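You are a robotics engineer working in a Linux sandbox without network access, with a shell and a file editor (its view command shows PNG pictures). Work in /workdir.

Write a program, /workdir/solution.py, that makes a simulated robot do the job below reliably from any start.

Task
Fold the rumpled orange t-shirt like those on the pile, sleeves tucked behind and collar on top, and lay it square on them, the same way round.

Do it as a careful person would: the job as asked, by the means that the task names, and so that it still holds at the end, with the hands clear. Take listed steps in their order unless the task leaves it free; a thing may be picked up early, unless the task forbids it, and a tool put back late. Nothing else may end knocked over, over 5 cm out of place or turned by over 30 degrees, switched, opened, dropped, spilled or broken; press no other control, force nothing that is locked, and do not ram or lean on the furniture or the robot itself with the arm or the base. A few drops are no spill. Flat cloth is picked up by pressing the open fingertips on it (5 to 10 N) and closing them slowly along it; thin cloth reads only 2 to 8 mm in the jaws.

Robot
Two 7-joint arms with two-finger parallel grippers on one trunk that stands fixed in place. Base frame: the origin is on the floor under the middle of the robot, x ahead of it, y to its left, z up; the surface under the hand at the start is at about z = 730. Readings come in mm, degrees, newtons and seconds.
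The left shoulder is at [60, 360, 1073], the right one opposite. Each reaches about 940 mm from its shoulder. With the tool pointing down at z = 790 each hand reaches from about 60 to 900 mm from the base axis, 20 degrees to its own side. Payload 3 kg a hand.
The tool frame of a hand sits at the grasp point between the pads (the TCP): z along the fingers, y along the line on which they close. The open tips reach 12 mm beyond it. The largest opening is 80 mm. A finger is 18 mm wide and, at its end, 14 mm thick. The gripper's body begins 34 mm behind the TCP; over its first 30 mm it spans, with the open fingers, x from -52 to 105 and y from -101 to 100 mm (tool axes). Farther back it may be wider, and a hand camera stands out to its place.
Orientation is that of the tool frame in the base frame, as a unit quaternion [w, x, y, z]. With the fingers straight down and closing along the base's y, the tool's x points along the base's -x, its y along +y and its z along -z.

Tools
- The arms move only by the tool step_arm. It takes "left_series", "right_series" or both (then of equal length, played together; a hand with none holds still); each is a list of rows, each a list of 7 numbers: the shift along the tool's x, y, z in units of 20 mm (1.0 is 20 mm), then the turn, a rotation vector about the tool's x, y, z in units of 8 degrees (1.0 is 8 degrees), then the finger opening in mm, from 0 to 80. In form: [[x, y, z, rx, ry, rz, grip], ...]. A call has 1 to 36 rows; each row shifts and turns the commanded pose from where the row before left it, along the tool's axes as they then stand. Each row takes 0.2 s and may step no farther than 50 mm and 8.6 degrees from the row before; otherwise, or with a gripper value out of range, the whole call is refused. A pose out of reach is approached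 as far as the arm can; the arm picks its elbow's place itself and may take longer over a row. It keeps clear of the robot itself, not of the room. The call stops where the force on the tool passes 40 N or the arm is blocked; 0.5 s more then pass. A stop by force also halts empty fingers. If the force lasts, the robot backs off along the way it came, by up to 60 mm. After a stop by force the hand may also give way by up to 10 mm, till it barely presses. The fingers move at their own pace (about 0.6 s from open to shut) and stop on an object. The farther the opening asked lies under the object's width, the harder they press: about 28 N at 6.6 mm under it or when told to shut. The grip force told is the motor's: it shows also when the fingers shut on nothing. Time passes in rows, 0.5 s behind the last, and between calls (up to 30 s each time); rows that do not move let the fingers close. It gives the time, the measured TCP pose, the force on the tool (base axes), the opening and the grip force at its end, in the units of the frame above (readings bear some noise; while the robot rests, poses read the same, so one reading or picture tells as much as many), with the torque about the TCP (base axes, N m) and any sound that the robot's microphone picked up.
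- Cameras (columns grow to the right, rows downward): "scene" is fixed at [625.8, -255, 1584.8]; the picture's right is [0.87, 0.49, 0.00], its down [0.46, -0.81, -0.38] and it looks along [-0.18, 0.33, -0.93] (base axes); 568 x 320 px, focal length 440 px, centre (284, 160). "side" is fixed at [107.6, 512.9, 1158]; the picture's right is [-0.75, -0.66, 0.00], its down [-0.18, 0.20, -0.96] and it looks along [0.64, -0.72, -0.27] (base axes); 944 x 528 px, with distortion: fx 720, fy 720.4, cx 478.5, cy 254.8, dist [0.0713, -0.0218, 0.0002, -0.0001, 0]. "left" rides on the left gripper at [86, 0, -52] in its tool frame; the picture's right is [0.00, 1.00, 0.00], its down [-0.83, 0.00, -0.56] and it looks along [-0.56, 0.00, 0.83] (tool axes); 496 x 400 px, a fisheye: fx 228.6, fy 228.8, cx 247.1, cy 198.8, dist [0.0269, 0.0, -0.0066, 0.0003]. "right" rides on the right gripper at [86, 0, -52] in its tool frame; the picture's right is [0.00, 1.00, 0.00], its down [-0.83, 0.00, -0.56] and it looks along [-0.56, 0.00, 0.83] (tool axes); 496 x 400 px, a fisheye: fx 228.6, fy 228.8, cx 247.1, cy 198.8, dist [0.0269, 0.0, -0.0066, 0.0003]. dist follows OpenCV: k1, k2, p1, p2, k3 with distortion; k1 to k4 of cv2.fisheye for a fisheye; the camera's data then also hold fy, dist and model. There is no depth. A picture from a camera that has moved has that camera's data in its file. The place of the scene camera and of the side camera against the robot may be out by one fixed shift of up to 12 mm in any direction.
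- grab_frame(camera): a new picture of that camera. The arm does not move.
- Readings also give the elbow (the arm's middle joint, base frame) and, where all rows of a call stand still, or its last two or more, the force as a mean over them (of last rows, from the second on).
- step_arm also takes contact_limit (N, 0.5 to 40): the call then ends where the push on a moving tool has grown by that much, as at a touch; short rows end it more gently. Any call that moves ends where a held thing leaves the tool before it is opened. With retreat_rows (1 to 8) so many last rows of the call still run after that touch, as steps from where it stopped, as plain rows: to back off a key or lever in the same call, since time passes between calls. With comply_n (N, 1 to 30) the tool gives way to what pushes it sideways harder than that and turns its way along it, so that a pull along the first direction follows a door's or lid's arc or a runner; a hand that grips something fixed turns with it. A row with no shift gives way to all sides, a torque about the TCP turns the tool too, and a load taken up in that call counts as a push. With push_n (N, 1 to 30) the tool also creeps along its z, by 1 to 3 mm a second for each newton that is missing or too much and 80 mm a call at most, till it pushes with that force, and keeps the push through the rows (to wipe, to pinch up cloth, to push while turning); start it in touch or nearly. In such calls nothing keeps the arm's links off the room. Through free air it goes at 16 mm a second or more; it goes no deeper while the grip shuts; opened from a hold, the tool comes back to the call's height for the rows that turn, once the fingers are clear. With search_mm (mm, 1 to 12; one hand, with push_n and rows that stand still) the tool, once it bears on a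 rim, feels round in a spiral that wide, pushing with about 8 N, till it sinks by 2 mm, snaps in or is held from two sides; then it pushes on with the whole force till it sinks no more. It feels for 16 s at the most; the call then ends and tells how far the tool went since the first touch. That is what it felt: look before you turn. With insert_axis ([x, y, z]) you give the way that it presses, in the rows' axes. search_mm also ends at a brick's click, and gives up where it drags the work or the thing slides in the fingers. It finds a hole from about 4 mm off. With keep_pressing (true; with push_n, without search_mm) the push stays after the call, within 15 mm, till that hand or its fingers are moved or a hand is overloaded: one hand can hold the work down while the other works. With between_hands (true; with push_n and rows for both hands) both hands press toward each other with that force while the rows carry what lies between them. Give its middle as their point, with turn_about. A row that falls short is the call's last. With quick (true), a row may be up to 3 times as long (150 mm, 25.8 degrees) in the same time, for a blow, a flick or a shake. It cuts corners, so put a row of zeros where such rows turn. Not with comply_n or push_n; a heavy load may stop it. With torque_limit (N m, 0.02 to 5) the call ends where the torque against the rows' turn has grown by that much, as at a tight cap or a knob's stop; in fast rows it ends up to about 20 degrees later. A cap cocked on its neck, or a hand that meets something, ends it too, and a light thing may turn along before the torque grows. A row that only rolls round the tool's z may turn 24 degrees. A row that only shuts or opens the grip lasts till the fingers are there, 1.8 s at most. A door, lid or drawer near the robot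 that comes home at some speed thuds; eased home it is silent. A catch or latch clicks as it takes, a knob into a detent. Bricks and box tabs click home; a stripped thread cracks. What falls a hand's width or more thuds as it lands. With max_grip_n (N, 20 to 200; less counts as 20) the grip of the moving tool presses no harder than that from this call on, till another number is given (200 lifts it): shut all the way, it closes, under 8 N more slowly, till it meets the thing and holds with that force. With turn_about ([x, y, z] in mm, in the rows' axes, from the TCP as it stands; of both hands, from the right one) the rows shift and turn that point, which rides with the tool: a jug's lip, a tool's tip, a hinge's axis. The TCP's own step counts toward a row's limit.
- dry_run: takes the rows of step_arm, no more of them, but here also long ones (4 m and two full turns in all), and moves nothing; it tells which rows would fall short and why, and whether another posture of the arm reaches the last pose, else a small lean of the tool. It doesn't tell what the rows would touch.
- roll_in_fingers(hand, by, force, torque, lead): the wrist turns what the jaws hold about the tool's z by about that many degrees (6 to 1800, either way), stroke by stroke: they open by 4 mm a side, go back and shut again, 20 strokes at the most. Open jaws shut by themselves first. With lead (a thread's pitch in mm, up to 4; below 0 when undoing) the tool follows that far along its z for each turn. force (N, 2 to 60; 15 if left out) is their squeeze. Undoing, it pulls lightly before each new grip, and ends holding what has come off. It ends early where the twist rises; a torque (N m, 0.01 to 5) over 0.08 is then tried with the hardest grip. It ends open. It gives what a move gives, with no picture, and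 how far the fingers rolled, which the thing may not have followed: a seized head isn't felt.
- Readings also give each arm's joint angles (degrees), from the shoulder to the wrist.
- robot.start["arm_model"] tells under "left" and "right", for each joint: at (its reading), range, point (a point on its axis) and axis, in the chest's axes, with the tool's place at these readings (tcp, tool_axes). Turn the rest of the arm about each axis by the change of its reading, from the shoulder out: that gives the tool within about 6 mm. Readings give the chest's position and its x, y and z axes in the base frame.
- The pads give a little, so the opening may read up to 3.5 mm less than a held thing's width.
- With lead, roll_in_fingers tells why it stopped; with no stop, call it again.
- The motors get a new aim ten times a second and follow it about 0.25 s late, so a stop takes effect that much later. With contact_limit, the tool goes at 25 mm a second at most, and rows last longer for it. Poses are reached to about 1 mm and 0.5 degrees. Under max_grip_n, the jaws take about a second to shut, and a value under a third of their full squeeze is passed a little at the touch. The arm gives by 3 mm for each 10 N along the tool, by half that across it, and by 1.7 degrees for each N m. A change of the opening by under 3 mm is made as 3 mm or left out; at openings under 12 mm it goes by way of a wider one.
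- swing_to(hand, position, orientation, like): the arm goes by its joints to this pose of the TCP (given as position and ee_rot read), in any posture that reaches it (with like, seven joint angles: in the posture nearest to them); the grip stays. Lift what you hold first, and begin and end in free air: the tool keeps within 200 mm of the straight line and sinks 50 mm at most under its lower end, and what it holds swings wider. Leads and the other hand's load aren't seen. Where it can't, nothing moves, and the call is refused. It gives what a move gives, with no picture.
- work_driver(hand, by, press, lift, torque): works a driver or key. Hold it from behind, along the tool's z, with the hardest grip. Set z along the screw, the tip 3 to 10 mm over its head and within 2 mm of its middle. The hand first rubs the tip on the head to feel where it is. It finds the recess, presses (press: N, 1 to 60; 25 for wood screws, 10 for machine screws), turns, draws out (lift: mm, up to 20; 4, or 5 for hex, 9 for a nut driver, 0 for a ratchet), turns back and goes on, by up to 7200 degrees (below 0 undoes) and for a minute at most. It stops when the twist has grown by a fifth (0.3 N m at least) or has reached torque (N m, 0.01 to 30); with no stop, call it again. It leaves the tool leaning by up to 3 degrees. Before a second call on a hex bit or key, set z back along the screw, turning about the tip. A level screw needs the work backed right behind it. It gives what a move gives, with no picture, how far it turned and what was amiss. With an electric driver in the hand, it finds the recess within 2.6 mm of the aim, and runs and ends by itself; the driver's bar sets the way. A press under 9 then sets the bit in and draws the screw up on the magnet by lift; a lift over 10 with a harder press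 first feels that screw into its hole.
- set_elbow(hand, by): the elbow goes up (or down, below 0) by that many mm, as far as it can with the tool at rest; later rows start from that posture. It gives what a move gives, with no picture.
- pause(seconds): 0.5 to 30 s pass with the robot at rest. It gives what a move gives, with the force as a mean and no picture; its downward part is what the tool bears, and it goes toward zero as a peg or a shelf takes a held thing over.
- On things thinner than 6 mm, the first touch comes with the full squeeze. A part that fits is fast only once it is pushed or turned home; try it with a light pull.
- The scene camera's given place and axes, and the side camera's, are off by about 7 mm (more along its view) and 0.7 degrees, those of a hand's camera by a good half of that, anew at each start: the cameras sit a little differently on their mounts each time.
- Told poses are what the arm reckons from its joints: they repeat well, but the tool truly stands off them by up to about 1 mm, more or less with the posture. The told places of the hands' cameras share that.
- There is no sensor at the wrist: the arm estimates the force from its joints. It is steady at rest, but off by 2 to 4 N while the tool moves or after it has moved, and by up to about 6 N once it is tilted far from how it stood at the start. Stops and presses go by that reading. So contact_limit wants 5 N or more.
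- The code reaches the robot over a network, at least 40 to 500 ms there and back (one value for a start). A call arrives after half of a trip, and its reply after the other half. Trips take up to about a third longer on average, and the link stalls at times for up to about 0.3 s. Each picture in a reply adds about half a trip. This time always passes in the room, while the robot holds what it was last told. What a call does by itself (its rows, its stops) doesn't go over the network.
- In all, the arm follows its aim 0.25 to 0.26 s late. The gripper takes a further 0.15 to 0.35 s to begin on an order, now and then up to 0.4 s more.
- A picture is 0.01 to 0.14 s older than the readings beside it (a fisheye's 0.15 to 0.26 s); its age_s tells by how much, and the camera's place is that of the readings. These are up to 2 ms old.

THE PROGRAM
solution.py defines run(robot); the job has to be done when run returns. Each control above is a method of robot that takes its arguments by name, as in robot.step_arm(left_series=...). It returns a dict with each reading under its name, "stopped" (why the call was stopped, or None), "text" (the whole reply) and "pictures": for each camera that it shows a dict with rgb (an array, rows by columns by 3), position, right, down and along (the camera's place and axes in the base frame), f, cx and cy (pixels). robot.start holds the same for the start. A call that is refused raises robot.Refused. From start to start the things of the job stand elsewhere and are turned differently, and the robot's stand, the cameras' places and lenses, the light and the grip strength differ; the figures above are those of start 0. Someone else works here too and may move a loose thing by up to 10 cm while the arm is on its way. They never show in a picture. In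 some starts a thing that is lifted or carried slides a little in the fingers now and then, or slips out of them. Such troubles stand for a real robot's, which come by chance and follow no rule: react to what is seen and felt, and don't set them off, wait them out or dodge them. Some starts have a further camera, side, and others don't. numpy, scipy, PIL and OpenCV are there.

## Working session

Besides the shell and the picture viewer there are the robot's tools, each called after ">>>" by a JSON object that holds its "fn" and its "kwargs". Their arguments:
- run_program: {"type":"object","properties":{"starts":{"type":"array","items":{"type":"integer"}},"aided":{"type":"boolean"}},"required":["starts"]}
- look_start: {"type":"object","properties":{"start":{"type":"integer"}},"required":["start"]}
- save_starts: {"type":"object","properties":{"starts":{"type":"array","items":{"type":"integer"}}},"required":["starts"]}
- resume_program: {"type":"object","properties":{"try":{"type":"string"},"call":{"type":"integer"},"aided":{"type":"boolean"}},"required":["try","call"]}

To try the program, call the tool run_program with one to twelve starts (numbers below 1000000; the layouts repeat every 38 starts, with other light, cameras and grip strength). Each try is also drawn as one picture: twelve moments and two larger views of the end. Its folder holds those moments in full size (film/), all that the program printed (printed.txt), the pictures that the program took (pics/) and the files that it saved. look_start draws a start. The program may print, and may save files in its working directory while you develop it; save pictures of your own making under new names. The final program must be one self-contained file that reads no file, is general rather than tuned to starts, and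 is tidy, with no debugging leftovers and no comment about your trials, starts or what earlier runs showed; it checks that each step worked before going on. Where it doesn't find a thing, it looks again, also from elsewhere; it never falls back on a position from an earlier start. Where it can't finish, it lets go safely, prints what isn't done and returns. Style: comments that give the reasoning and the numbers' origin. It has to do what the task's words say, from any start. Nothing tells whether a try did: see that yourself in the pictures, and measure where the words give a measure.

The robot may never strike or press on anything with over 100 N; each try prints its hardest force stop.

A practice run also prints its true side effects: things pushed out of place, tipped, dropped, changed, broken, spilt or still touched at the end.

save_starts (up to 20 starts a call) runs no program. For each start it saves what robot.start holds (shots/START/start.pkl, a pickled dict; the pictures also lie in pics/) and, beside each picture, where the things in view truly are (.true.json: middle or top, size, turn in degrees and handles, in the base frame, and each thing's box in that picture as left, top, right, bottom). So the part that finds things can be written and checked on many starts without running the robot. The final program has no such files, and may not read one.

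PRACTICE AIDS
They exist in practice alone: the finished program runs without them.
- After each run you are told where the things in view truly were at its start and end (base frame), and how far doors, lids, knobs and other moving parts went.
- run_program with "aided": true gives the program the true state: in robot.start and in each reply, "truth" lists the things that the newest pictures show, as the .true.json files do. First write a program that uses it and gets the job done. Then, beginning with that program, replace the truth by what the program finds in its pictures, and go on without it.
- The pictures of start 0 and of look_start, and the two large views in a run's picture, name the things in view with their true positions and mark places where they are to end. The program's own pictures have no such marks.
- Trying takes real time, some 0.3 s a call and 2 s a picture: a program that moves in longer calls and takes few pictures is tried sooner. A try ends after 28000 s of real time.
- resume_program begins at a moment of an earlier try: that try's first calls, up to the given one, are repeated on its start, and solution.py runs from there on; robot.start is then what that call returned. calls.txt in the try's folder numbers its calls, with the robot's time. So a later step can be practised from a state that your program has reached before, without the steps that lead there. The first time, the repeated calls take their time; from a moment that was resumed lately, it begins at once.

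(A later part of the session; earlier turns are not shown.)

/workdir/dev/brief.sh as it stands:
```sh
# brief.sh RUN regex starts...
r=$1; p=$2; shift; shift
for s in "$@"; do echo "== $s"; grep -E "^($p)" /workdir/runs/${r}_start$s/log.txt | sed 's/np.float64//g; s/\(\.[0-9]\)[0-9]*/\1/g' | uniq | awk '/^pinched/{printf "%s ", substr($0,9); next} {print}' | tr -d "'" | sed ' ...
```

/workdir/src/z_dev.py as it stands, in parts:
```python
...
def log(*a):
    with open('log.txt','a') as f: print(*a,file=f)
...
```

View /workdir/view/a.jpg

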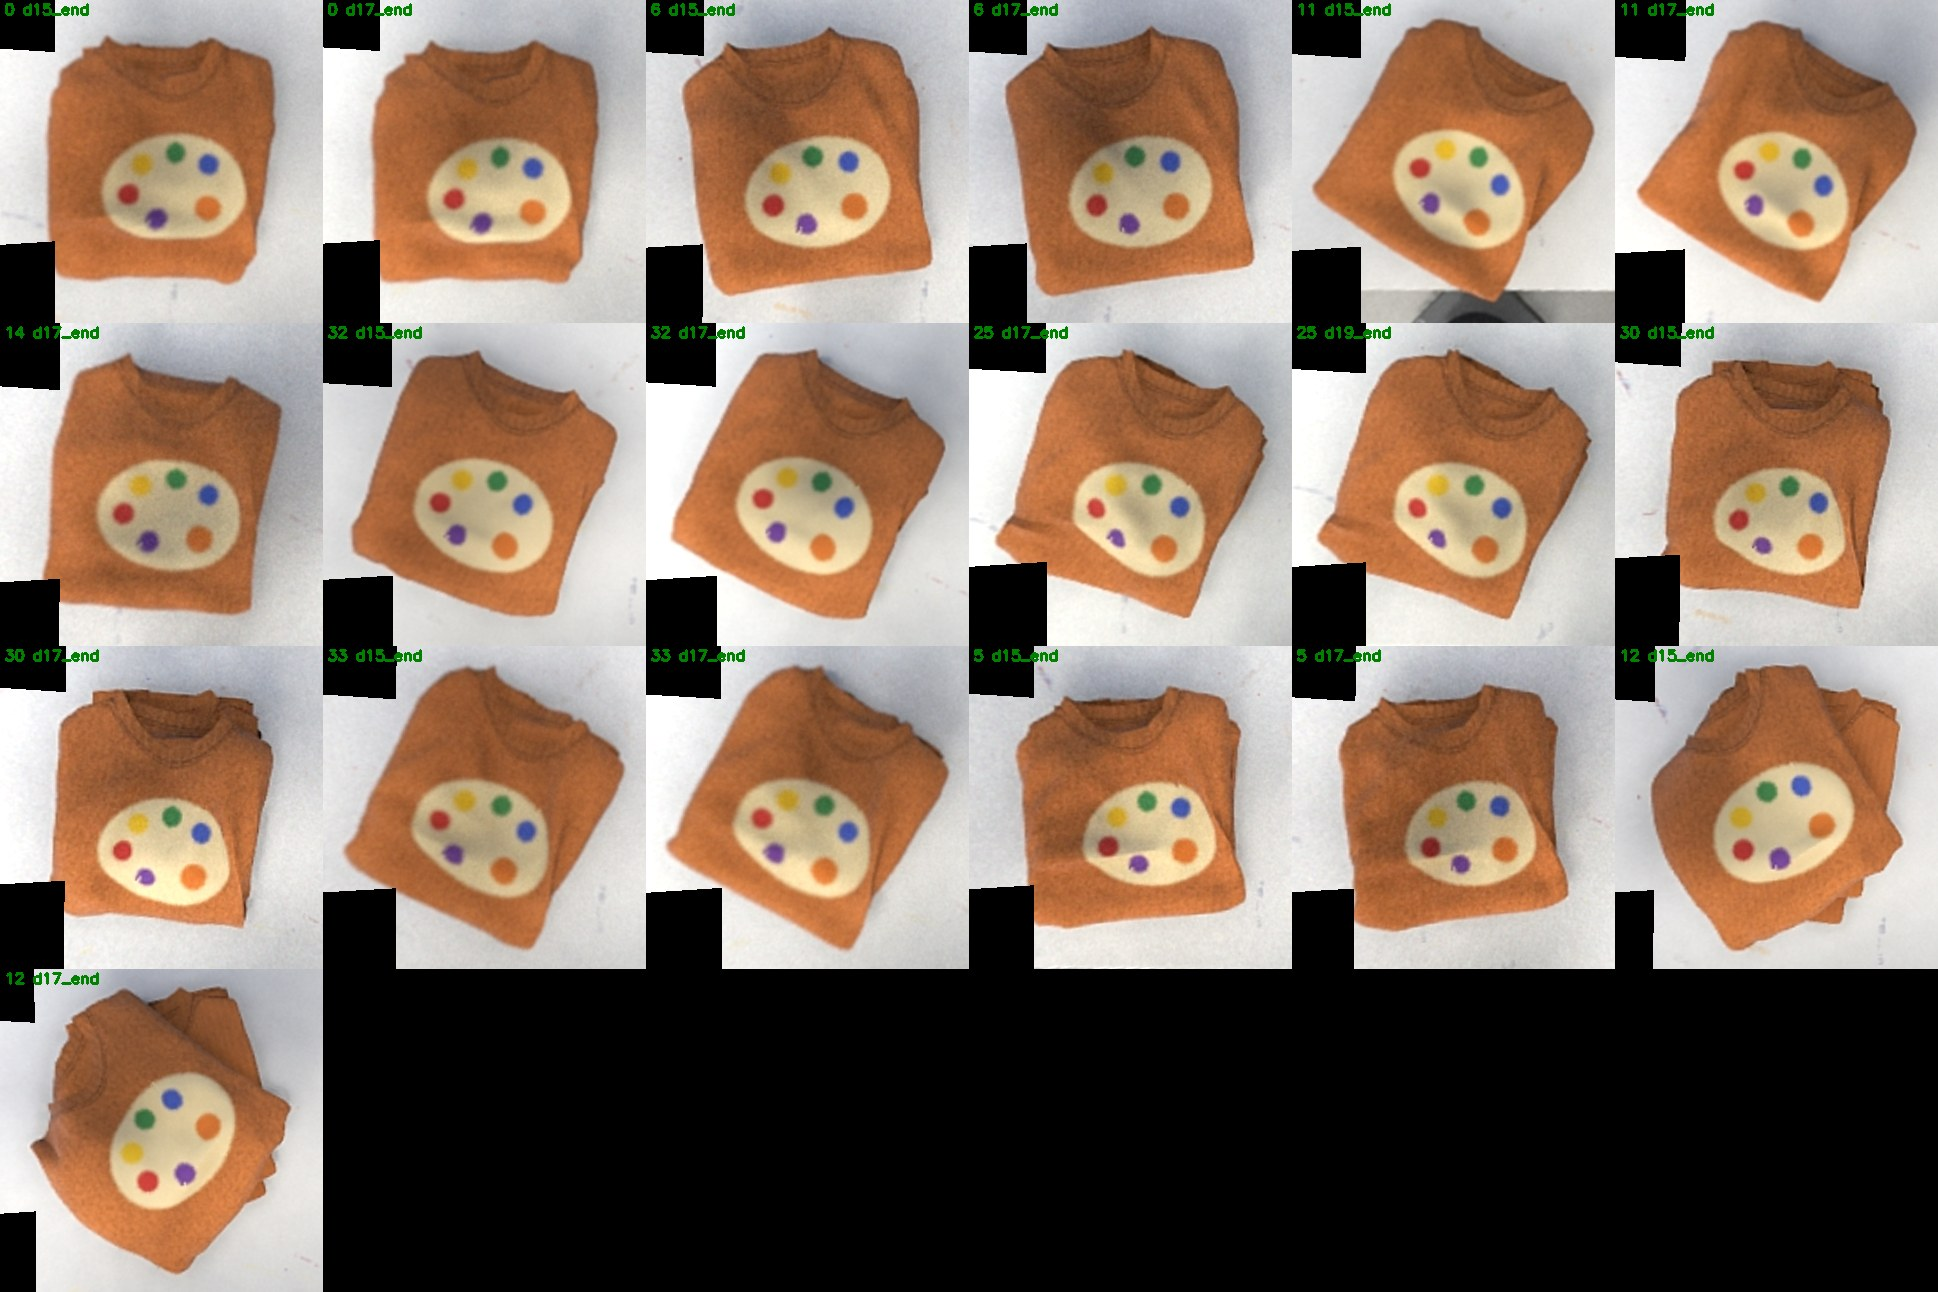

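```bash
cd /workdir; awk '/^folded/{c++} c>=2' runs/026_start12/log.txt | cut -c1-250 | sed 's/own_corners=[^ ]*//; s/corners=[^ ]*//' | head -60; echo ======; sed -n '1,200p' runs/026_start19/log.txt | cut -c1-220 | sed 's/own_corners=[^ ]*//' | tail -62
```

```text
folded [467. 190.] 92.3 length 244 widths [225, 221, 221, 219, 219, 219, 222] widest 113 print []
#90 [1957s t=196.2] step 5  | l [431,560,1130] F[-1,-1,-1] w79.9 q[-27,-24,-1,135,0,70,-118] 
#91 [1966s t=199.2] step 12  | r [706,-457,1071] F[1,-2,0] w79.9 q[6,18,-11,96,-18,66,-87] 
#92 pic right  top_z=775  lies_open=0.29 neck=[469,306,732] P[707,-437]-10 P[704,-452]-12
pile [ 709. -440.] -9.7
route 270 [(-41, 200)]
shove -41 200 right 0 [ 811. -565.  744.]
#93 [1974s t=201.7] step 6  | r [813,-565,930] F[0,-3,1] w79.9 q[-16,53,1,58,-1,68,-144] 
#94 dry every row is in reach
PERFORM shove 35 {(0.0,): inf}
#95 [1979s t=203.6] step 6  | r [810,-564,805] F[-2,0,1] w79.9 q[-16,63,1,58,-1,59,-144] 
#96 [1981s t=205.5] step 7  | r [812,-564,746] F[0,-1,2] w79.9 q[-16,71,2,52,-2,56,-144] 
#97 [1995s t=210.3] step 21  | r [666,-386,744] F[-1,-1,0] w79.9 q[-3,41,1,112,-1,27,-131] 
#98 [2000s t=211.9] step 5  | r [681,-407,930] F[-1,0,-3] w79.9 q[-6,22,2,110,-1,48,-133] 
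#99 [2003s t=213.7] step 6  | r [582,-305,1070] F[-2,-2,-2] w79.9 q[9,-2,3,121,-21,66,-68] 
#100 pic right  top_z=775  lies_open=0.29 neck=[469,306,732] P[616,-306]-10 P[584,-297]-12
pile [ 601. -267.] 30.2
route 0 []
#101 [2010s t=216.4] step 7  | l [489,386,1130] F[-1,0,-1] w79.9 q[-19,-24,16,134,2,69,-96] | r [490,-12,1128] F[0,-1,-1] w79.9 q[23,1,18,108,-5,75,-48] 
#102 pic left  top_z=775  lies_open=0.29 neck=[469,306,732] 
folded [466. 190.] 92.2 length 244 widths [226, 219, 221, 219, 217, 219, 221] widest 112 print []
variant carry 48 free 201 skew 3 taut 1
abreast {'left': ([557.0, 88.0], np.float64(20.0)), 'right': ([383.0, 87.0], np.float64(2.0))}
#105 [2020s t=220.4] step 13  | l [558,198,950] F[0,-2,0] w47.7 q[-1,17,20,113,-4,72,-158] | r [384,-22,950] F[-2,-1,0] w47.7 q[23,-5,23,146,9,34,37] 
#106 [2022s t=221.7] swin 0 {'hand': 'left'} | l [557,198,950] F[0,-1,0] w47.7 q[-21,20,42,114,-12,72,-152] 
#107 [2024s t=222.9] swin 0 {'hand': 'right'} | r [383,-23,950] F[-2,0,0] w47.7 q[39,-5,7,146,7,34,38] 
#108 dry every row is in reach
PERFORM carry 19 {(0.5, 0.5): inf}
abreast {'left': ([557.0, 88.0], np.float64(20.0)), 'right': ([383.0, 87.0], np.float64(2.0))}
#109 [2026s t=224.4] step 4  | l [558,88,830] F[0,-1,0] w47.7 q[-6,41,37,105,-20,64,-138] | r [382,88,830] F[-2,1,-2] w47.7 q[46,23,8,131,-2,21,52] 
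#110 [2028s t=225.4] step 2  | l [557,87,798] F[-1,-1,1] w47.7 q[-4,44,35,104,-22,61,-137] | r [384,87,798] F[-1,-1,-1] w47.7 q[46,28,7,130,-3,17,52] 
#111 [2043s t=227.2] step 6  | l [558,88,758] F[0,-2,2] w47.7 q[-3,49,33,103,-24,58,-137] | r [382,88,754] F[-1,0,0] w47.7 q[48,34,6,128,-4,12,53] 
#112 [2093s t=230.1] step 4 {'push_n': 7.0} | l [555,88,753] F[2,-2,6] w8.4 q[-3,49,33,104,-25,57,-136] | r [384,89,745] F[-2,-3,6] w3.7 q[48,36,5,127,-4,12,53] 
pinched {'left': 8.4, 'right': 3.7}
#113 [2212s t=237.6] step 34  | l [664,-128,1014] F[-1,2,-1] w7.5 q[22,37,21,82,-6,44,-20] | r [752,-282,1013] F[-1,0,0] w3.5 q[13,30,-9,85,7,66,-117] 
#114 pic side  top_z=1025  lies_open=09 neck=[724,-209,771] P[616,-306]-10 P[584,-297]-12
#115 pic scene  top_z=1025  lies_open=09 neck=[723,-210,771] P[616,-306]-10 P[584,-297]-12
#116 [2290s t=242.0] step 18  | l [462,-247,804] F[0,2,-2] w7.5 q[62,46,-6,97,-30,20,28] | r [555,-397,806] F[-1,-1,2] w3.5 q[-8,21,7,141,39,11,-160] 
#117 [2318s t=244.0] step 1  | l [462,-247,804] F[-1,2,-2] w60.3 q[61,46,-5,97,-30,19,27] | r [555,-396,804] F[-2,-3,-1] w60.1 q[-10,21,8,141,40,10,-162] 
#118 [2340s t=245.8] step 6  | l [410,-277,811] F[-1,2,0] w60.3 q[51,46,10,98,-22,17,17] | r [505,-426,811] F[0,-1,-1] w60.1 q[6,16,-12,145,14,21,-140] 
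#119 [2349s t=247.5] step 6  | l [410,-127,949] F[0,1,0] w60.3 q[30,13,23,130,-7,18,-1] | r [503,-427,950] F[0,0,0] w60.1 q[7,-6,-16,145,0,42,-129] 
#120 [2353s t=251.3] step 16  | l [431,559,1132] F[-1,0,0] w60.3 q[-4,-26,-21,134,-9,71,-110] 
#121 [2357s t=252.9] step 5  | r [602,-287,1070] F[-2,-1,-2] w80.1 q[14,3,0,115,-21,69,-67] 
#122 pic right  top_z=807  lies_open=0.3 neck=[698,-210,766] P[616,-306]-10 P[584,-297]-12
stack along -163 115 across -175 111 print [([14.0, -16.0], -0.5)]
faults ["it reaches past the pile's edges"]
#124 [2361s t=254.2] step 1  | l [430,561,1130] F[0,-1,0] w60.3 q[-4,-26,-21,135,-10,70,-110] 
#125 [2362s t=255.0] step 1  | r [601,-287,1070] F[-2,-2,-2] w80.1 q[14,2,0,116,-21,68,-67] 
return 6 -204 39.9
route 274 [(90, np.float64(203.81087508755263))]
shove 90 204 right 0 [ 530. -145.  746.]
#127 [2365s t=256.8] step 5  | r [529,-144,931] F[-3,-3,0] w80.1 q[21,7,7,133,-24,43,-74] 
#128 dry every row is in reach
PERFORM shove 35 {(0.0,): inf}
#129 [2369s t=258.7] step 6  | r [530,-145,805] F[-1,-1,2] w80.1 q[25,24,0,132,-34,28,-63] 
#130 [2375s t=260.5] step 6  | r [531,-143,752] F[-4,0,14] w80.1 q[27,32,-1,128,-37,24,-59] 
#131 [2387s t=261.6] step 21  | r [533,-150,744] F[-2,-2,0] w80.1 q[27,33,-3,128,-38,22,-59] stopped in row 3 (right hand): the force on the tool passed its limit at 40 N (the readings are from after the stop); the commanded pose is now the measured 
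shove trouble a move fell short: stopped in row 3 (right hand): the force on the tool passed its limit at 40 N (the readings are from after the stop); the commanded pose is now the measured one
#132 [2390s t=263.2] step 5  | r [525,-138,930] F[0,-2,0] w80.1 q[22,7,6,133,-24,42,-73] 
#133 [2393s t=265.6] step 9  | r [704,-463,1071] F[-3,-1,0] w80.1 q[4,18,-9,97,-19,66,-87] 
======
#9 [46s t=16.0] step 6  | l [712,67,746] F[-1,0,1] w43.9 q[22,56,2,82,-3,42,-95] 
#10 [135s t=22.5] step 4 {'push_n': 7.0} | l [713,66,745] F[-2,0,8] w5.8 q[22,56,2,82,-3,42,-94] 
pinched {'left': 5.8}
#11 [269s t=28.6] step 26  | l [572,-151,1326] F[0,2,-2] w3.7 q[48,29,-6,46,3,86,44] 
#12 [413s t=33.5] step 20  | l [572,331,1022] F[-1,1,0] w3.7 q[28,-3,-24,130,-2,53,5] | r [570,-90,1060] F[-2,0,1] w79.9 q[26,10,7,106,-14,73,-52] 
#13 pic right corners=[[646,19,735],[600,332,967],[504,338,830],[541,-65,742]] top_z=1023  lies_open=0.32 neck=[516,326,774] P[733,-364]12
tail [546. -58.] 390
#14 [483s t=39.4] step 22  | l [571,-151,1330] F[0,1,-2] w3.7 q[50,29,-8,45,5,87,43] | r [450,-450,1150] F[-1,0,1] w79.9 q[10,-31,-14,137,-23,74,-85] 
#15 [600s t=48.2] step 36  | l [570,296,1042] F[-1,0,1] w3.7 q[9,-4,-2,128,0,56,-163] | r [556,-132,1071] F[-2,1,0] w79.9 q[24,4,5,113,-14,71,-56] 
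#16 [633s t=50.2] step 2  | l [571,329,1020] F[-1,1,1] w3.7 q[8,-3,-4,130,0,53,-166] | r [571,-90,1060] F[-1,0,2] w79.9 q[26,10,7,106,-14,72,-53] 
#17 pic right corners=[[656,59,741],[592,343,1015],[544,326,987],[488,1,740]] top_z=1023  lies_open=0.26 neck=[622,219,795] P[733,-364]12
tail [586.  -4.] 334
#18 [728s t=56.7] step 22  | l [568,-150,1329] F[0,0,-1] w3.7 q[39,28,11,48,-6,86,-123] | r [449,-448,1151] F[-2,-1,1] w79.9 q[9,-31,-12,137,-22,74,-85] 
#19 [822s t=64.3] step 33  | l [569,330,1018] F[0,-1,0] w3.7 q[21,-3,-18,130,-1,53,-36] | r [570,-90,1059] F[-1,-1,2] w79.9 q[24,10,8,106,-15,72,-52] 
#20 pic right corners=[[634,278,836],[549,344,1014],[500,-43,750],[594,-13,735]] top_z=1020  lies_open=0.27 neck=[581,275,760] P[733,-364]12
tail [514. -40.] 374
#21 [901s t=69.5] step 19  | r [524,-21,793] F[0,0,2] w43.9 q[39,31,-3,121,3,28,61] 
#22 [933s t=71.6] step 6  | r [524,-20,747] F[1,-1,4] w43.9 q[39,38,-2,119,3,23,61] 
#23 [1030s t=78.0] step 4 {'push_n': 7.0} | r [524,-20,747] F[1,1,7] w7.1 q[39,38,-2,119,3,24,60] 
pinched {'right': 7.1}
#24 [1096s t=82.3] step 17  | l [802,408,1130] F[-1,0,1] w3.7 q[6,43,-19,48,12,91,-98] | r [801,-57,1126] F[-1,0,1] w6.5 q[23,46,-2,46,2,76,22] 
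#25 [1145s t=86.1] step 14  | l [432,409,798] F[1,-1,0] w3.7 q[12,11,-16,159,16,11,-109] | r [432,-60,800] F[2,1,1] w6.5 q[37,20,2,141,-3,19,41] 
#26 [1159s t=87.1] step 1  | l [431,393,766] F[-1,1,1] w3.7 q[9,18,-8,157,26,5,-115] | r [431,-57,779] F[0,0,2] w6.5 q[37,24,2,140,-3,17,41] 
#27 [1179s t=88.7] step 1  | l [431,393,764] F[-1,0,0] w49.6 q[8,18,-7,157,26,5,-115] 
#28 [1214s t=91.5] step 10  | l [590,267,1131] F[-1,0,1] w79.9 q[27,-2,-14,112,-11,73,-73] 
#29 pic left corners=[[645,-40,733],[574,299,732],[402,414,744],[396,-62,758]] top_z=784  lies_open=0.53 neck=[590,241,732] P[733,-364]12 P[735,-365]10
diagonal 485 -147
#30 [1260s t=95.3] step 11  | l [624,120,792] F[-1,-1,1] w43.9 q[26,36,-3,112,3,32,-126] 
#31 [1283s t=97.4] step 6  | l [625,121,747] F[0,2,1] w43.9 q[25,42,-2,110,3,28,-127] 
#32 [1351s t=103.8] step 4 {'push_n': 7.0} | l [624,120,746] F[0,1,7] w7.8 q[25,42,-2,110,2,28,-126] 
pinched {'left': 7.8}
#33 [1416s t=108.0] step 26  | l [743,330,1118] F[0,0,0] w4.8 q[15,24,-16,79,7,78,-96] | r [730,-30,1144] F[1,1,-1] w0.0 q[14,28,9,75,22,65,-68] stopped in row 16 (right hand): the held thing left the tool; the commanded
TROUBLE a move fell short: stopped in row 16 (right hand): the held thing left the tool; the commanded pose is now the measured one ['run', 'work', 'open_up', 'hang_and_lay', 'move', '_play']
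#34 [1437s t=109.6] step 1  | r [730,-30,1144] F[1,1,-1] w59.8 q[14,28,9,75,22,65,-68] 
#35 [1479s t=113.2] step 14  | r [430,-561,1130] F[0,0,0] w59.8 q[-12,-25,-15,135,-6,70,-113] 
#36 [1503s t=115.3] step 6  | l [611,156,1250] F[0,1,0] w4.8 q[28,6,-9,85,1,89,-70] 
#37 [1556s t=118.5] step 12  | l [611,155,821] F[-1,0,3] w4.8 q[27,29,-6,119,6,32,-74] 
#38 [1583s t=120.1] step 1  | l [611,156,819] F[-1,-1,3] w60.2 q[27,29,-6,119,6,32,-74] 
#39 [1602s t=121.8] step 4  | l [611,155,980] F[0,0,0] w60.2 q[27,13,-7,116,2,51,-71] 
#40 [1612s t=122.8] step 1  | l [611,156,980] F[-1,0,0] w60.2 q[27,13,-7,116,2,51,-71] 
#41 [1618s t=126.6] step 11  | l [428,559,1128] F[-2,1,0] w60.2 q[8,-30,-31,135,-16,71,-104] 
#42 [1624s t=131.0] step 13  | l [479,191,1221] F[0,0,1] w79.9 q[6,-17,13,114,5,88,18] | r [480,-330,1220] F[-1,1,1] w79.9 q[-17,-23,17,118,6,89,-2] 
#43 pic left corners=[[669,31,746],[716,214,742],[537,191,741],[595,34,737]] top_z=810  lies_open=0.17 neck=[638,195,748] 
#45 [1631s t=135.2] step 12  | l [500,200,1200] F[0,0,1] w79.9 q[16,-16,5,116,-3,81,-69] | r [500,-200,1199] F[-1,0,1] w79.9 q[0,-17,19,116,0,81,-71] 
near 391.0 pile [ 742. -372.] 10.8 yc 156 xn 421.0
#48 [1641s t=139.9] step 9  | r [430,-559,1129] F[0,0,-1] w79.9 q[-15,-25,-12,135,-5,70,-114] 
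#49 [1649s t=143.2] step 12  | l [695,192,793] F[-1,1,1] w43.9 q[11,41,4,101,-4,37,-84] 
#50 [1677s t=145.2] step 6  | l [694,192,747] F[-1,1,4] w43.9 q[12,47,4,100,-4,33,-84] 
#51 [1729s t=148.6] step 4 {'push_n': 7.0} | l [695,193,747] F[0,0,7] w8.2 q[11,47,4,100,-5,33,-84] 
pinched {'left': 8.2}
#52 [1820s t=154.2] step 24  | l [574,-150,1327] F[1,2,-2] w7.5 q[42,30,5,44,-2,87,46] 
#53 [1896s t=159.9] step 20  | l [570,329,1019] F[-1,-1,-1] w7.1 q[16,-3,-12,130,-1,52,4] | r [572,-91,1058] F[-2,0,0] w79.9 q[8,11,25,106,-18,73,-50] 
#54 pic right corners=[[668,354,805],[623,421,781],[521,303,912],[634,218,732]] top_z=1033  lies_open=0.1 neck=[541,306,969] P[733,-364]12
TROUBLE the shirt does not show ['run', 'work', 'open_up', 'draw_out', 'shirt_in']
#55 [1922s t=162.0] step 1  | r [571,-90,1060] F[-2,1,0] w59.8 q[8,11,25,106,-18,74,-50] 
#56 [1958s t=165.3] step 12  | r [429,-560,1130] F[-1,0,2] w59.8 q[-14,-25,-13,135,-6,70,-114] 
#57 [2004s t=168.7] step 13  | l [612,156,1249] F[-1,1,0] w7.1 q[24,6,-4,84,0,90,-70] 
#58 [2057s t=171.9] step 12  | l [612,155,821] F[0,2,2] w7.1 q[26,29,-6,119,6,32,-74] 
#59 [2083s t=173.6] step 1  | l [611,156,820] F[0,1,1] w60.2 q[26,29,-6,118,5,33,-73] 
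#60 [2102s t=175.3] step 4  | l [610,156,980] F[0,-1,-1] w60.2 q[26,12,-6,117,2,51,-71] 
#61 [2111s t=176.3] step 1  | l [611,156,980] F[-1,0,-1] w60.2 q[26,13,-6,116,2,51,-71] 
#62 [2115s t=180.1] step 11  | l [429,558,1130] F[-1,1,0] w60.2 q[7,-29,-30,135,-15,71,-105] 
```

```bash
cd /workdir; sh dev/brief.sh 026 'near|tail|diag|lie|folded|half|TROUBLE|pinched|far' 22; python3 dev/sheet.py 026 22 'd\d\d_(heap|diag|lie|strip|packet|tail)' 7 330 0.41
```

```text
== 22
near 385.0 pile [ 748. -330.] -27.9 yc 161 xn 415.0
{L4.0} tail [590. -18.] 391
{R4.0} diagonal 598 -133
{L6.1} lie 496 -79 up False length 491 wedge 98 hem 306 True fold [-89, -95, -101, -108, -116, -148, -180, -182] bow 19 span [ 19.  83. 137.] False
{L3.6, R3.6} lie 510 -82 up False length 482 wedge 104 hem 273 True fold [-50, -57, -62, -71, -76, -84, -91, -96] bow 2 span [37. 55. 88.] False
{L3.2, R5.4} lie 551 -87 up False length 485 wedge 97 hem 274 True fold [-83, -85, -88, -91, -94, -97, -99, -104] bow 1 span [75. 83. 91.] False
{L3.6, R3.2} lie 597 -90 up True length 484 wedge 101 hem 274 True fold [-91, -85, -86, -88, -90, -90, -90, -93] bow 4 span [86. 85. 87.] False
{L4.3, R5.8} lie 533 -88 up False length 487 wedge 98 hem 274 True fold [-86, -90, -92, -93, -95, -97, -99, -102] bow 1 span [84. 84. 96.] True
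far left 130 332 188
far right 457 261 181
{L3.6, R2.5} folded [526. 152.] 90.6 length 468 widths [191, 209, 209, 219, 217, 217, 215] widest 112 print []
half collar [524. 341.] drawn 45 skew 0
{L7.9, R5.4} half seen -17
folded [531. 222.] 89.8 length 243 widths [193, 221, 223, 225, 221, 219, 219] widest 118 print []
folded [531. 222.] 89.4 length 246 widths [187, 221, 221, 223, 223, 219, 219] widest 118 print []
TROUBLE the fold came out crooked [run, work, __init__]
near 385.0 pile [655. -90.] -45.6 yc 412 xn 415.0
near 385.0 pile [ 757. -313.] -47.0 yc 189 xn 415.0
{L7.2} tail [616. 158.] 248
tail [462. 148.] 272
tail [660. 126.] 290
{L7.6} tail [534. 164.] 237
tail [604.  52.] 351
tail [578. 134.] 266
{L3.2} tail [540.  56.] 345
tail [530.  70.] 332
tail [596.  52.] 348
{L6.5} tail [442. 140.] 285
tail [668. 210.] 216
tail [450. 200.] 230
{L8.3} tail [482. 152.] 261
tail [624. 238.] 171
tail [504. 184.] 225
TROUBLE the shirt does not open [run, work, open_up]
```

View /workdir/view/a.jpg

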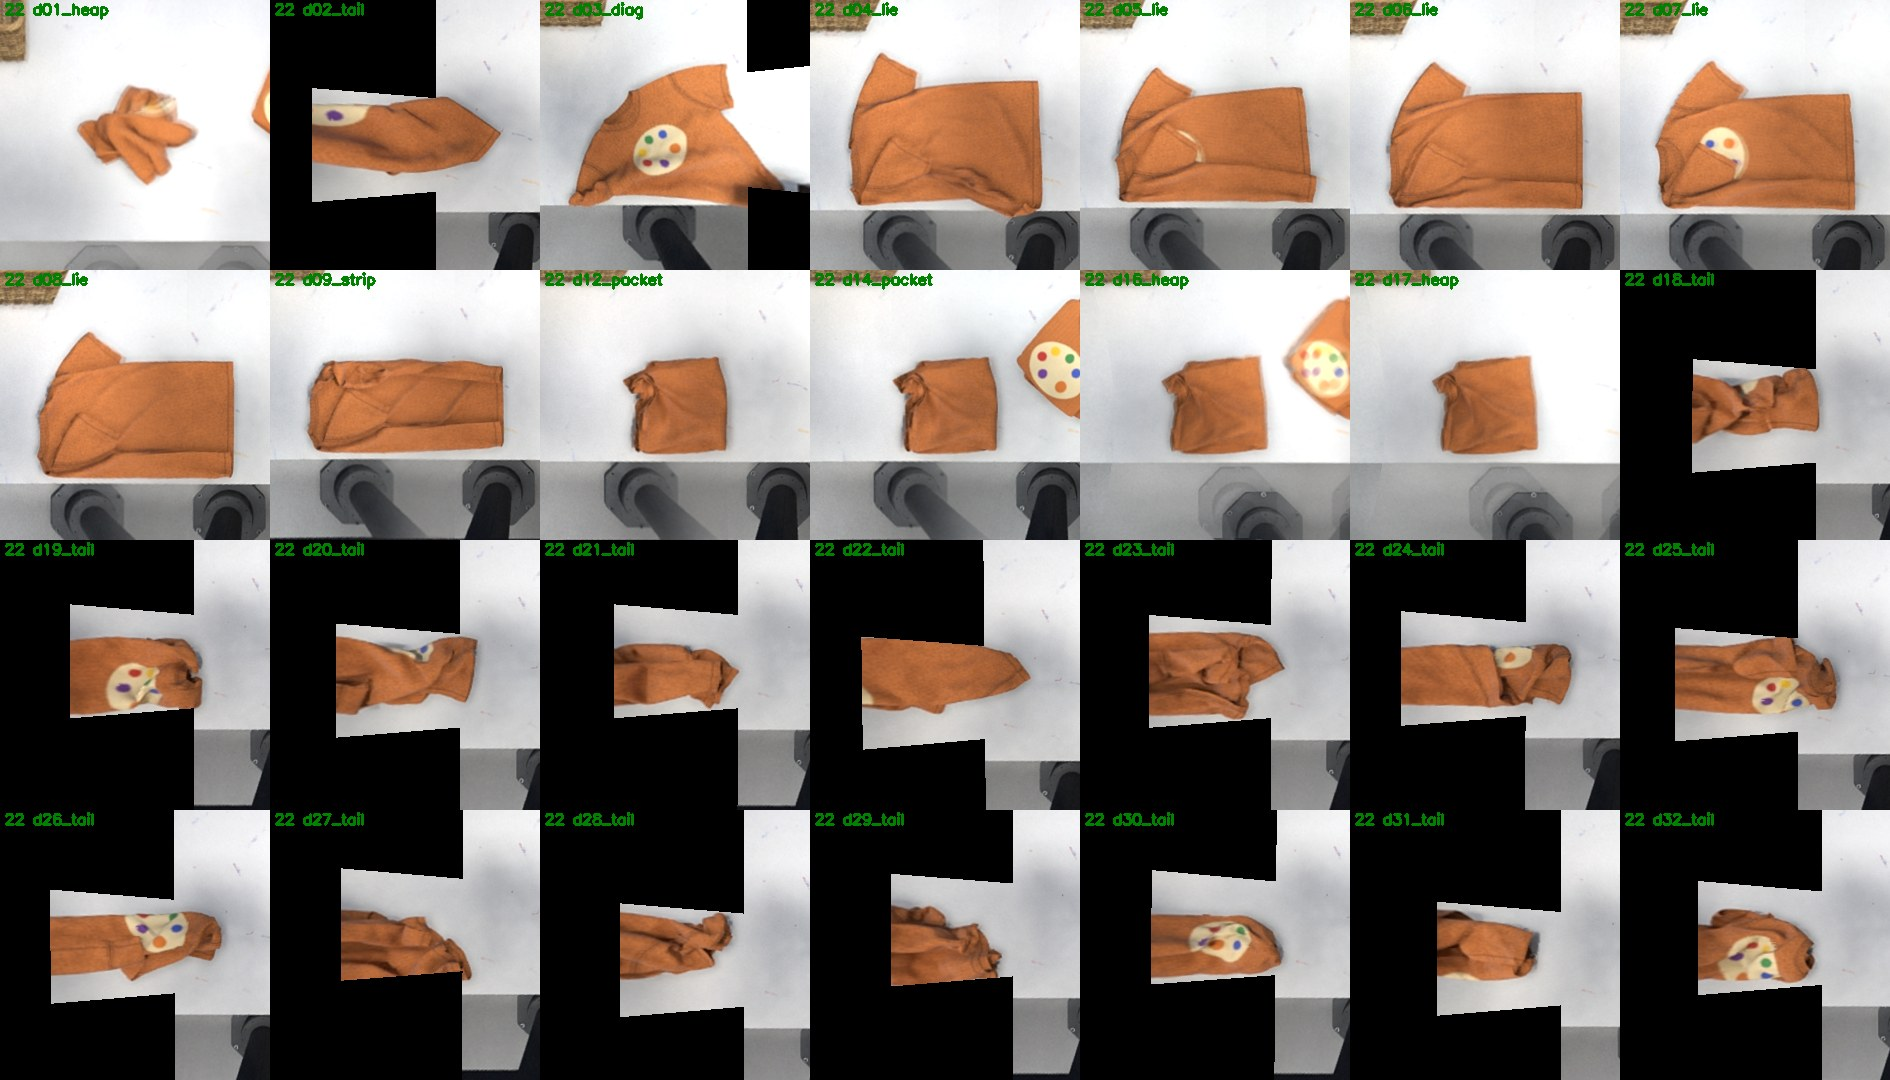

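```bash
cd /workdir; ls runs/026_start12/pics | tail -30 | tr '\n' ' '; for s in 0 6 11 14 32 25 22 30 33 5 12; do echo -n "$s: "; grep -o 'P\[[^ ]* P\[[^ ]*' runs/026_start$s/log.txt | uniq | python3 -c "
import sys,re
for l in sys.stdin:
    a=list(map(int,re.findall(r'-?\d+',l))); print((a[3]-a[0],a[4]-a[1],a[5]-a[2]),end=' ')
print()"; done
```

```text
117_right.json 117_right.png 126_right.json 126_right.png 128_left.json 128_left.png 129_right.json 129_right.png 130_side.json 130_side.png 142_side.json 142_side.png 143_scene.json 143_scene.png 151_right.json 151_right.png 152_side.json 152_side.png 155_right.json 155_right.png 164_right.json 164_right.png 172_right.json 172_right.png 181_right.json 181_right.png 184_right.json 184_right.png 185_side.json 185_side.png 0: (-2, -8, -3) (1, -8, -3) (2, -4, -2) (2, -4, -1) 
6: (2, -1, -3) (3, -2, -3) (4, 2, -1) 
11: (-6, -2, -3) (6, 2, 3) (-6, -2, -3) (-5, -2, -2) (1, 4, 0) (2, 4, -1) (3, 3, -1) 
14: (-4, -15, -3) (-3, -15, -3) 
32: (-5, -1, -3) (-1, -4, -2) (0, 3, -1) (1, 3, -2) (1, 4, -2) (1, 3, -2) 
25: (-5, -2, -3) (-4, -2, -3) (-4, -3, -2) 
22: (5, 2, 2) (-5, -2, -2) (-20, 21, -2) (-21, 33, 1) (-23, -2, 14) (-8, -9, 10) (-1, 0, 4) (0, -2, 4) 
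30: (-3, -10, -3) (-3, -9, -3) (-3, -4, -3) (-3, -4, -2) (-4, -5, -2) (-5, -6, -3) 
33: (5, 2, 3) (-5, -2, -3) (-7, 6, -1) (5, 0, -2) (5, 1, -2) (3, 3, -1) 
5: (3, -5, -3) (2, -4, -3) (4, 4, -1) 
12: (-3, -15, -2) (-32, 9, -2) (-32, 8, -1) (-19, 13, 0) (-24, 15, 1) 
```

```bash
cd /workdir; python3 - <<'E'
import cv2,numpy as np
a=[cv2.imread(f'runs/026_start12/pics/{n}_right.png') for n in (117,126)]
import glob
fs=sorted(glob.glob('runs/026_start22/pics/*_right.png')); print([f[-13:-10] for f in fs])
cv2.imwrite('view/a.jpg',np.hstack([cv2.resize(x,None,fx=1.6,fy=1.6,interpolation=cv2.INTER_CUBIC) for x in a]))
E
awk '/^folded/{c++} c>=2' runs/026_start22/log.txt | cut -c1-200 | grep -E 'pile|shove|route|return|pic right|TROUBLE' | sed 's/corners=.*neck=[^ ]*//' | head -40
```

```text
['000', '003', '007', '016', '041', '057', '073', '087', '102', '115', '129', '137', '141', '150', '159', '168', '177', '180', '189', '192', '195', '207', '215', '219', '222', '230', '235', '238', '248', '253', '256', '266', '271', '274', '284', '289', '292', '302', '306', '310']
#113 pic right  P[746,
pile [ 748. -328.] -26.5
route 340 [(-41, 120), (0, 80)]
shove -41 120 right 0 [ 810. -477.  744.]
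PERFORM shove 35 {(0.0,): inf}
#121 pic right  P[722,
pile [ 718. -235.] -26.9
route 260 [(-41, 40), (0, 80)]
shove -41 40 right 0 [ 779. -384.  744.]
PERFORM shove 35 {(0.0,): inf}
#129 pic right  P[716,
pile [ 715. -208.] -14.6
route 130 [(-41, 60)]
shove -41 60 right 0 [ 806. -341.  744.]
PERFORM shove 35 {(0.0,): inf}
#137 pic right  P[700,
pile [ 700. -143.] -47.9
route 300 [(0, 60), (90, 100)]
shove 0 60 right 0 [ 804. -258.  744.]
PERFORM shove 35 {(0.0,): inf}
#145 pic right  P[652,
pile [651. -93.] -44.7
TROUBLE the fold came out crooked ['run', 'work', '__init__']
near 385.0 pile [655. -90.] -45.6 yc 412 xn 415.0
#162 pic right  P[652,
return 236 -101 -19.1
route 581 [(90, np.float64(100.57452704072526)), (180, np.float64(235.89140756558973))]
shove 90 101 left 10 [756.   9. 746.]
PERFORM shove 35 {(0.0,): inf}
#172 pic right  P[586,
return 232 -4 -20.7
route 302 [(180, np.float64(232.02213560864178))]
shove 180 232 right 0 [482. -35. 746.]
PERFORM shove 35 {(0.0,): inf}
#180 pic right  P[756,
return 5 -25 -20.7
route 145 []
near 385.0 pile [ 757. -313.] -47.0 yc 189 xn 415.0
#193 pic right  
#197 pic right  
```

View /workdir/view/a.jpg

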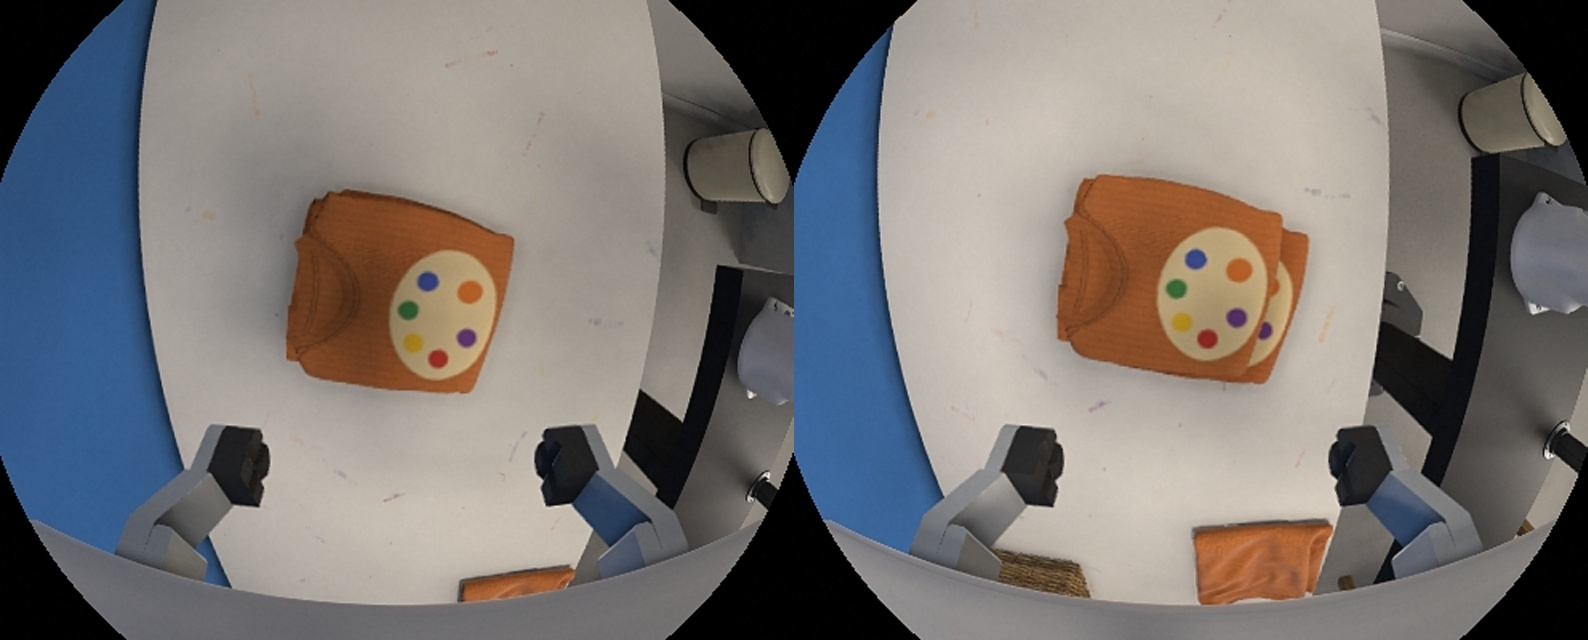

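```bash
cd /workdir; cat > dev/tails.py <<'E'
import sys,re,glob,numpy as np
for d in sys.argv[1:]:
    print('==',d); L=open(f'/workdir/runs/{d}/log.txt').read().split('\n'); hand=None
    for i,l in enumerate(L):
        m=re.search(r'\| l (\[[^\]]*\])',l)
        if m: hand=np.array(eval(m.group(1)))
        if l.startswith('pinched') or l.startswith('diag') or l.startswith('TROUBLE'): print('   ',l[:70])
        if l.startswith('lie'): print('    lie')
        if l.startswith('tail'):
            p=[x for x in L[:i] if 'own_corners' in x][-1]
            c=np.array(eval(re.search(r'own_corners=(\S+)',p).group(1))+[eval(re.search(r'neck=(\S+)',p).group(1))])
            print(l.split()[-1],' '.join(f"{n}:{np.linalg.norm(q-hand):.0f}/y{hand[1]-q[1]:.0f}/z{q[2]-730}" for n,q in zip(['hem','hem','slv','slv','neck'],c)))
E
python3 dev/tails.py 026_start22 026_start19 023_start25 | grep -v -E 'lie$' | cut -c1-150 | awk '!(/pinched/ && /left.*right/)'; grep -h -A6 '^shove -41\|^shove 139' runs/02[23]_start*/log.txt | grep -c 'shove trouble'; grep -h '^shove -41\|^shove 139' runs/02[23]_start*/log.txt | wc -l
```

```text
== 026_start22
    pinched {'left': 4.0}
391 hem:343/y180/z6 hem:489/y394/z2 slv:361/y215/z1 slv:24/y1/z280 neck:264/y81/z40
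    pinched {'right': 4.0}
    diagonal 598 -133
    pinched {'left': 6.1}
    TROUBLE the fold came out crooked ['run', 'work', '__init__']
    pinched {'left': 7.2}
248 hem:9/y1/z284 hem:192/y79/z118 slv:380/y243/z1 slv:306/y94/z1 neck:356/y207/z2
272 hem:9/y-1/z282 hem:204/y-44/z97 slv:336/y172/z1 slv:320/y129/z1 neck:357/y210/z2
290 hem:8/y-3/z282 hem:204/y88/z104 slv:380/y247/z1 slv:306/y104/z1 neck:362/y222/z2
    pinched {'left': 7.6}
237 hem:362/y215/z2 hem:345/y204/z12 slv:110/y47/z193 slv:306/y111/z5 neck:96/y32/z200
351 hem:442/y333/z5 hem:310/y117/z3 slv:122/y-49/z182 slv:318/y124/z1 neck:106/y-24/z187
266 hem:377/y243/z2 hem:348/y179/z7 slv:123/y64/z186 slv:307/y167/z38 neck:103/y30/z195
    pinched {'left': 3.2}
345 hem:23/y7/z271 hem:271/y111/z49 slv:441/y324/z1 slv:309/y115/z4 neck:398/y273/z4
332 hem:28/y-5/z266 hem:280/y-29/z15 slv:425/y318/z15 slv:364/y253/z30 neck:406/y291/z9
348 hem:26/y16/z270 hem:262/y137/z66 slv:437/y329/z2 slv:311/y102/z1 neck:389/y265/z5
    pinched {'left': 6.5}
285 hem:381/y246/z13 hem:320/y141/z2 slv:65/y13/z227 slv:296/y65/z1 neck:85/y-10/z206
216 hem:337/y156/z2 hem:292/y48/z3 slv:68/y-4/z224 slv:328/y154/z1 neck:87/y10/z204
230 hem:361/y201/z2 hem:318/y154/z10 slv:68/y16/z223 slv:294/y61/z1 neck:87/y6/z203
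    pinched {'left': 8.3}
261 hem:29/y1/z263 hem:130/y-58/z174 slv:337/y184/z7 slv:295/y58/z1 neck:340/y195/z11
171 hem:28/y1/z264 hem:123/y48/z179 slv:316/y147/z11 slv:301/y177/z47 neck:314/y131/z6
225 hem:30/y7/z262 hem:129/y-29/z180 slv:337/y202/z20 slv:314/y110/z1 neck:329/y198/z28
    TROUBLE the shirt does not open ['run', 'work', 'open_up']
== 026_start19
    pinched {'left': 5.8}
390 hem:338/y168/z7 hem:487/y390/z3 slv:375/y235/z1 slv:26/y2/z290 neck:254/y5/z44
334 hem:328/y178/z26 hem:438/y329/z2 slv:441/y327/z3 slv:23/y-2/z288 neck:256/y110/z65
374 hem:359/y240/z26 hem:437/y329/z1 slv:375/y229/z1 slv:25/y-14/z284 neck:264/y55/z30
    pinched {'right': 7.1}
    diagonal 485 -147
    pinched {'left': 7.8}
    TROUBLE a move fell short: stopped in row 16 (right hand): the held th
    pinched {'left': 8.2}
    TROUBLE the shirt does not show ['run', 'work', 'open_up', 'draw_out',
== 023_start25
    pinched {'left': 3.4}
385 hem:318/y172/z28 hem:482/y387/z3 slv:364/y222/z1 slv:31/y2/z282 neck:253/y33/z41
352 hem:332/y193/z32 hem:426/y313/z1 slv:452/y350/z5 slv:28/y-7/z283 neck:261/y96/z51
370 hem:337/y191/z18 hem:467/y359/z2 slv:399/y276/z1 slv:30/y-17/z278 neck:265/y27/z26
    pinched {'left': 2.5}
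432 hem:309/y108/z2 hem:20/y0/z278 slv:305/y90/z1 slv:520/y413/z1 neck:398/y280/z6
    pinched {'right': 6.4}
    diagonal 549 139
    pinched {'left': 6.7}
368 hem:313/y112/z2 hem:463/y349/z2 slv:351/y194/z2 slv:31/y1/z283 neck:247/y21/z53
314 hem:341/y203/z19 hem:424/y302/z7 slv:421/y309/z4 slv:30/y1/z282 neck:252/y94/z59
359 hem:306/y103/z1 hem:445/y323/z2 slv:356/y214/z4 slv:32/y21/z281 neck:253/y59/z48
    pinched {'left': 3.1}
375 hem:298/y102/z9 hem:21/y-3/z267 slv:287/y35/z9 slv:467/y364/z6 neck:351/y198/z1
326 hem:288/y85/z15 hem:21/y5/z270 slv:300/y86/z3 slv:369/y228/z1 neck:389/y276/z21
321 hem:291/y135/z32 hem:21/y-3/z269 slv:276/y130/z45 slv:428/y308/z1 neck:333/y187/z19
    pinched {'left': 3.6}
395 hem:324/y156/z20 hem:486/y391/z2 slv:383/y240/z1 slv:21/y-1/z281 neck:257/y8/z39
    pinched {'right': 3.9}
    diagonal 564 -137
    pinched {'left': 3.1}
    pinched {'right': 3.9}
0
8
```

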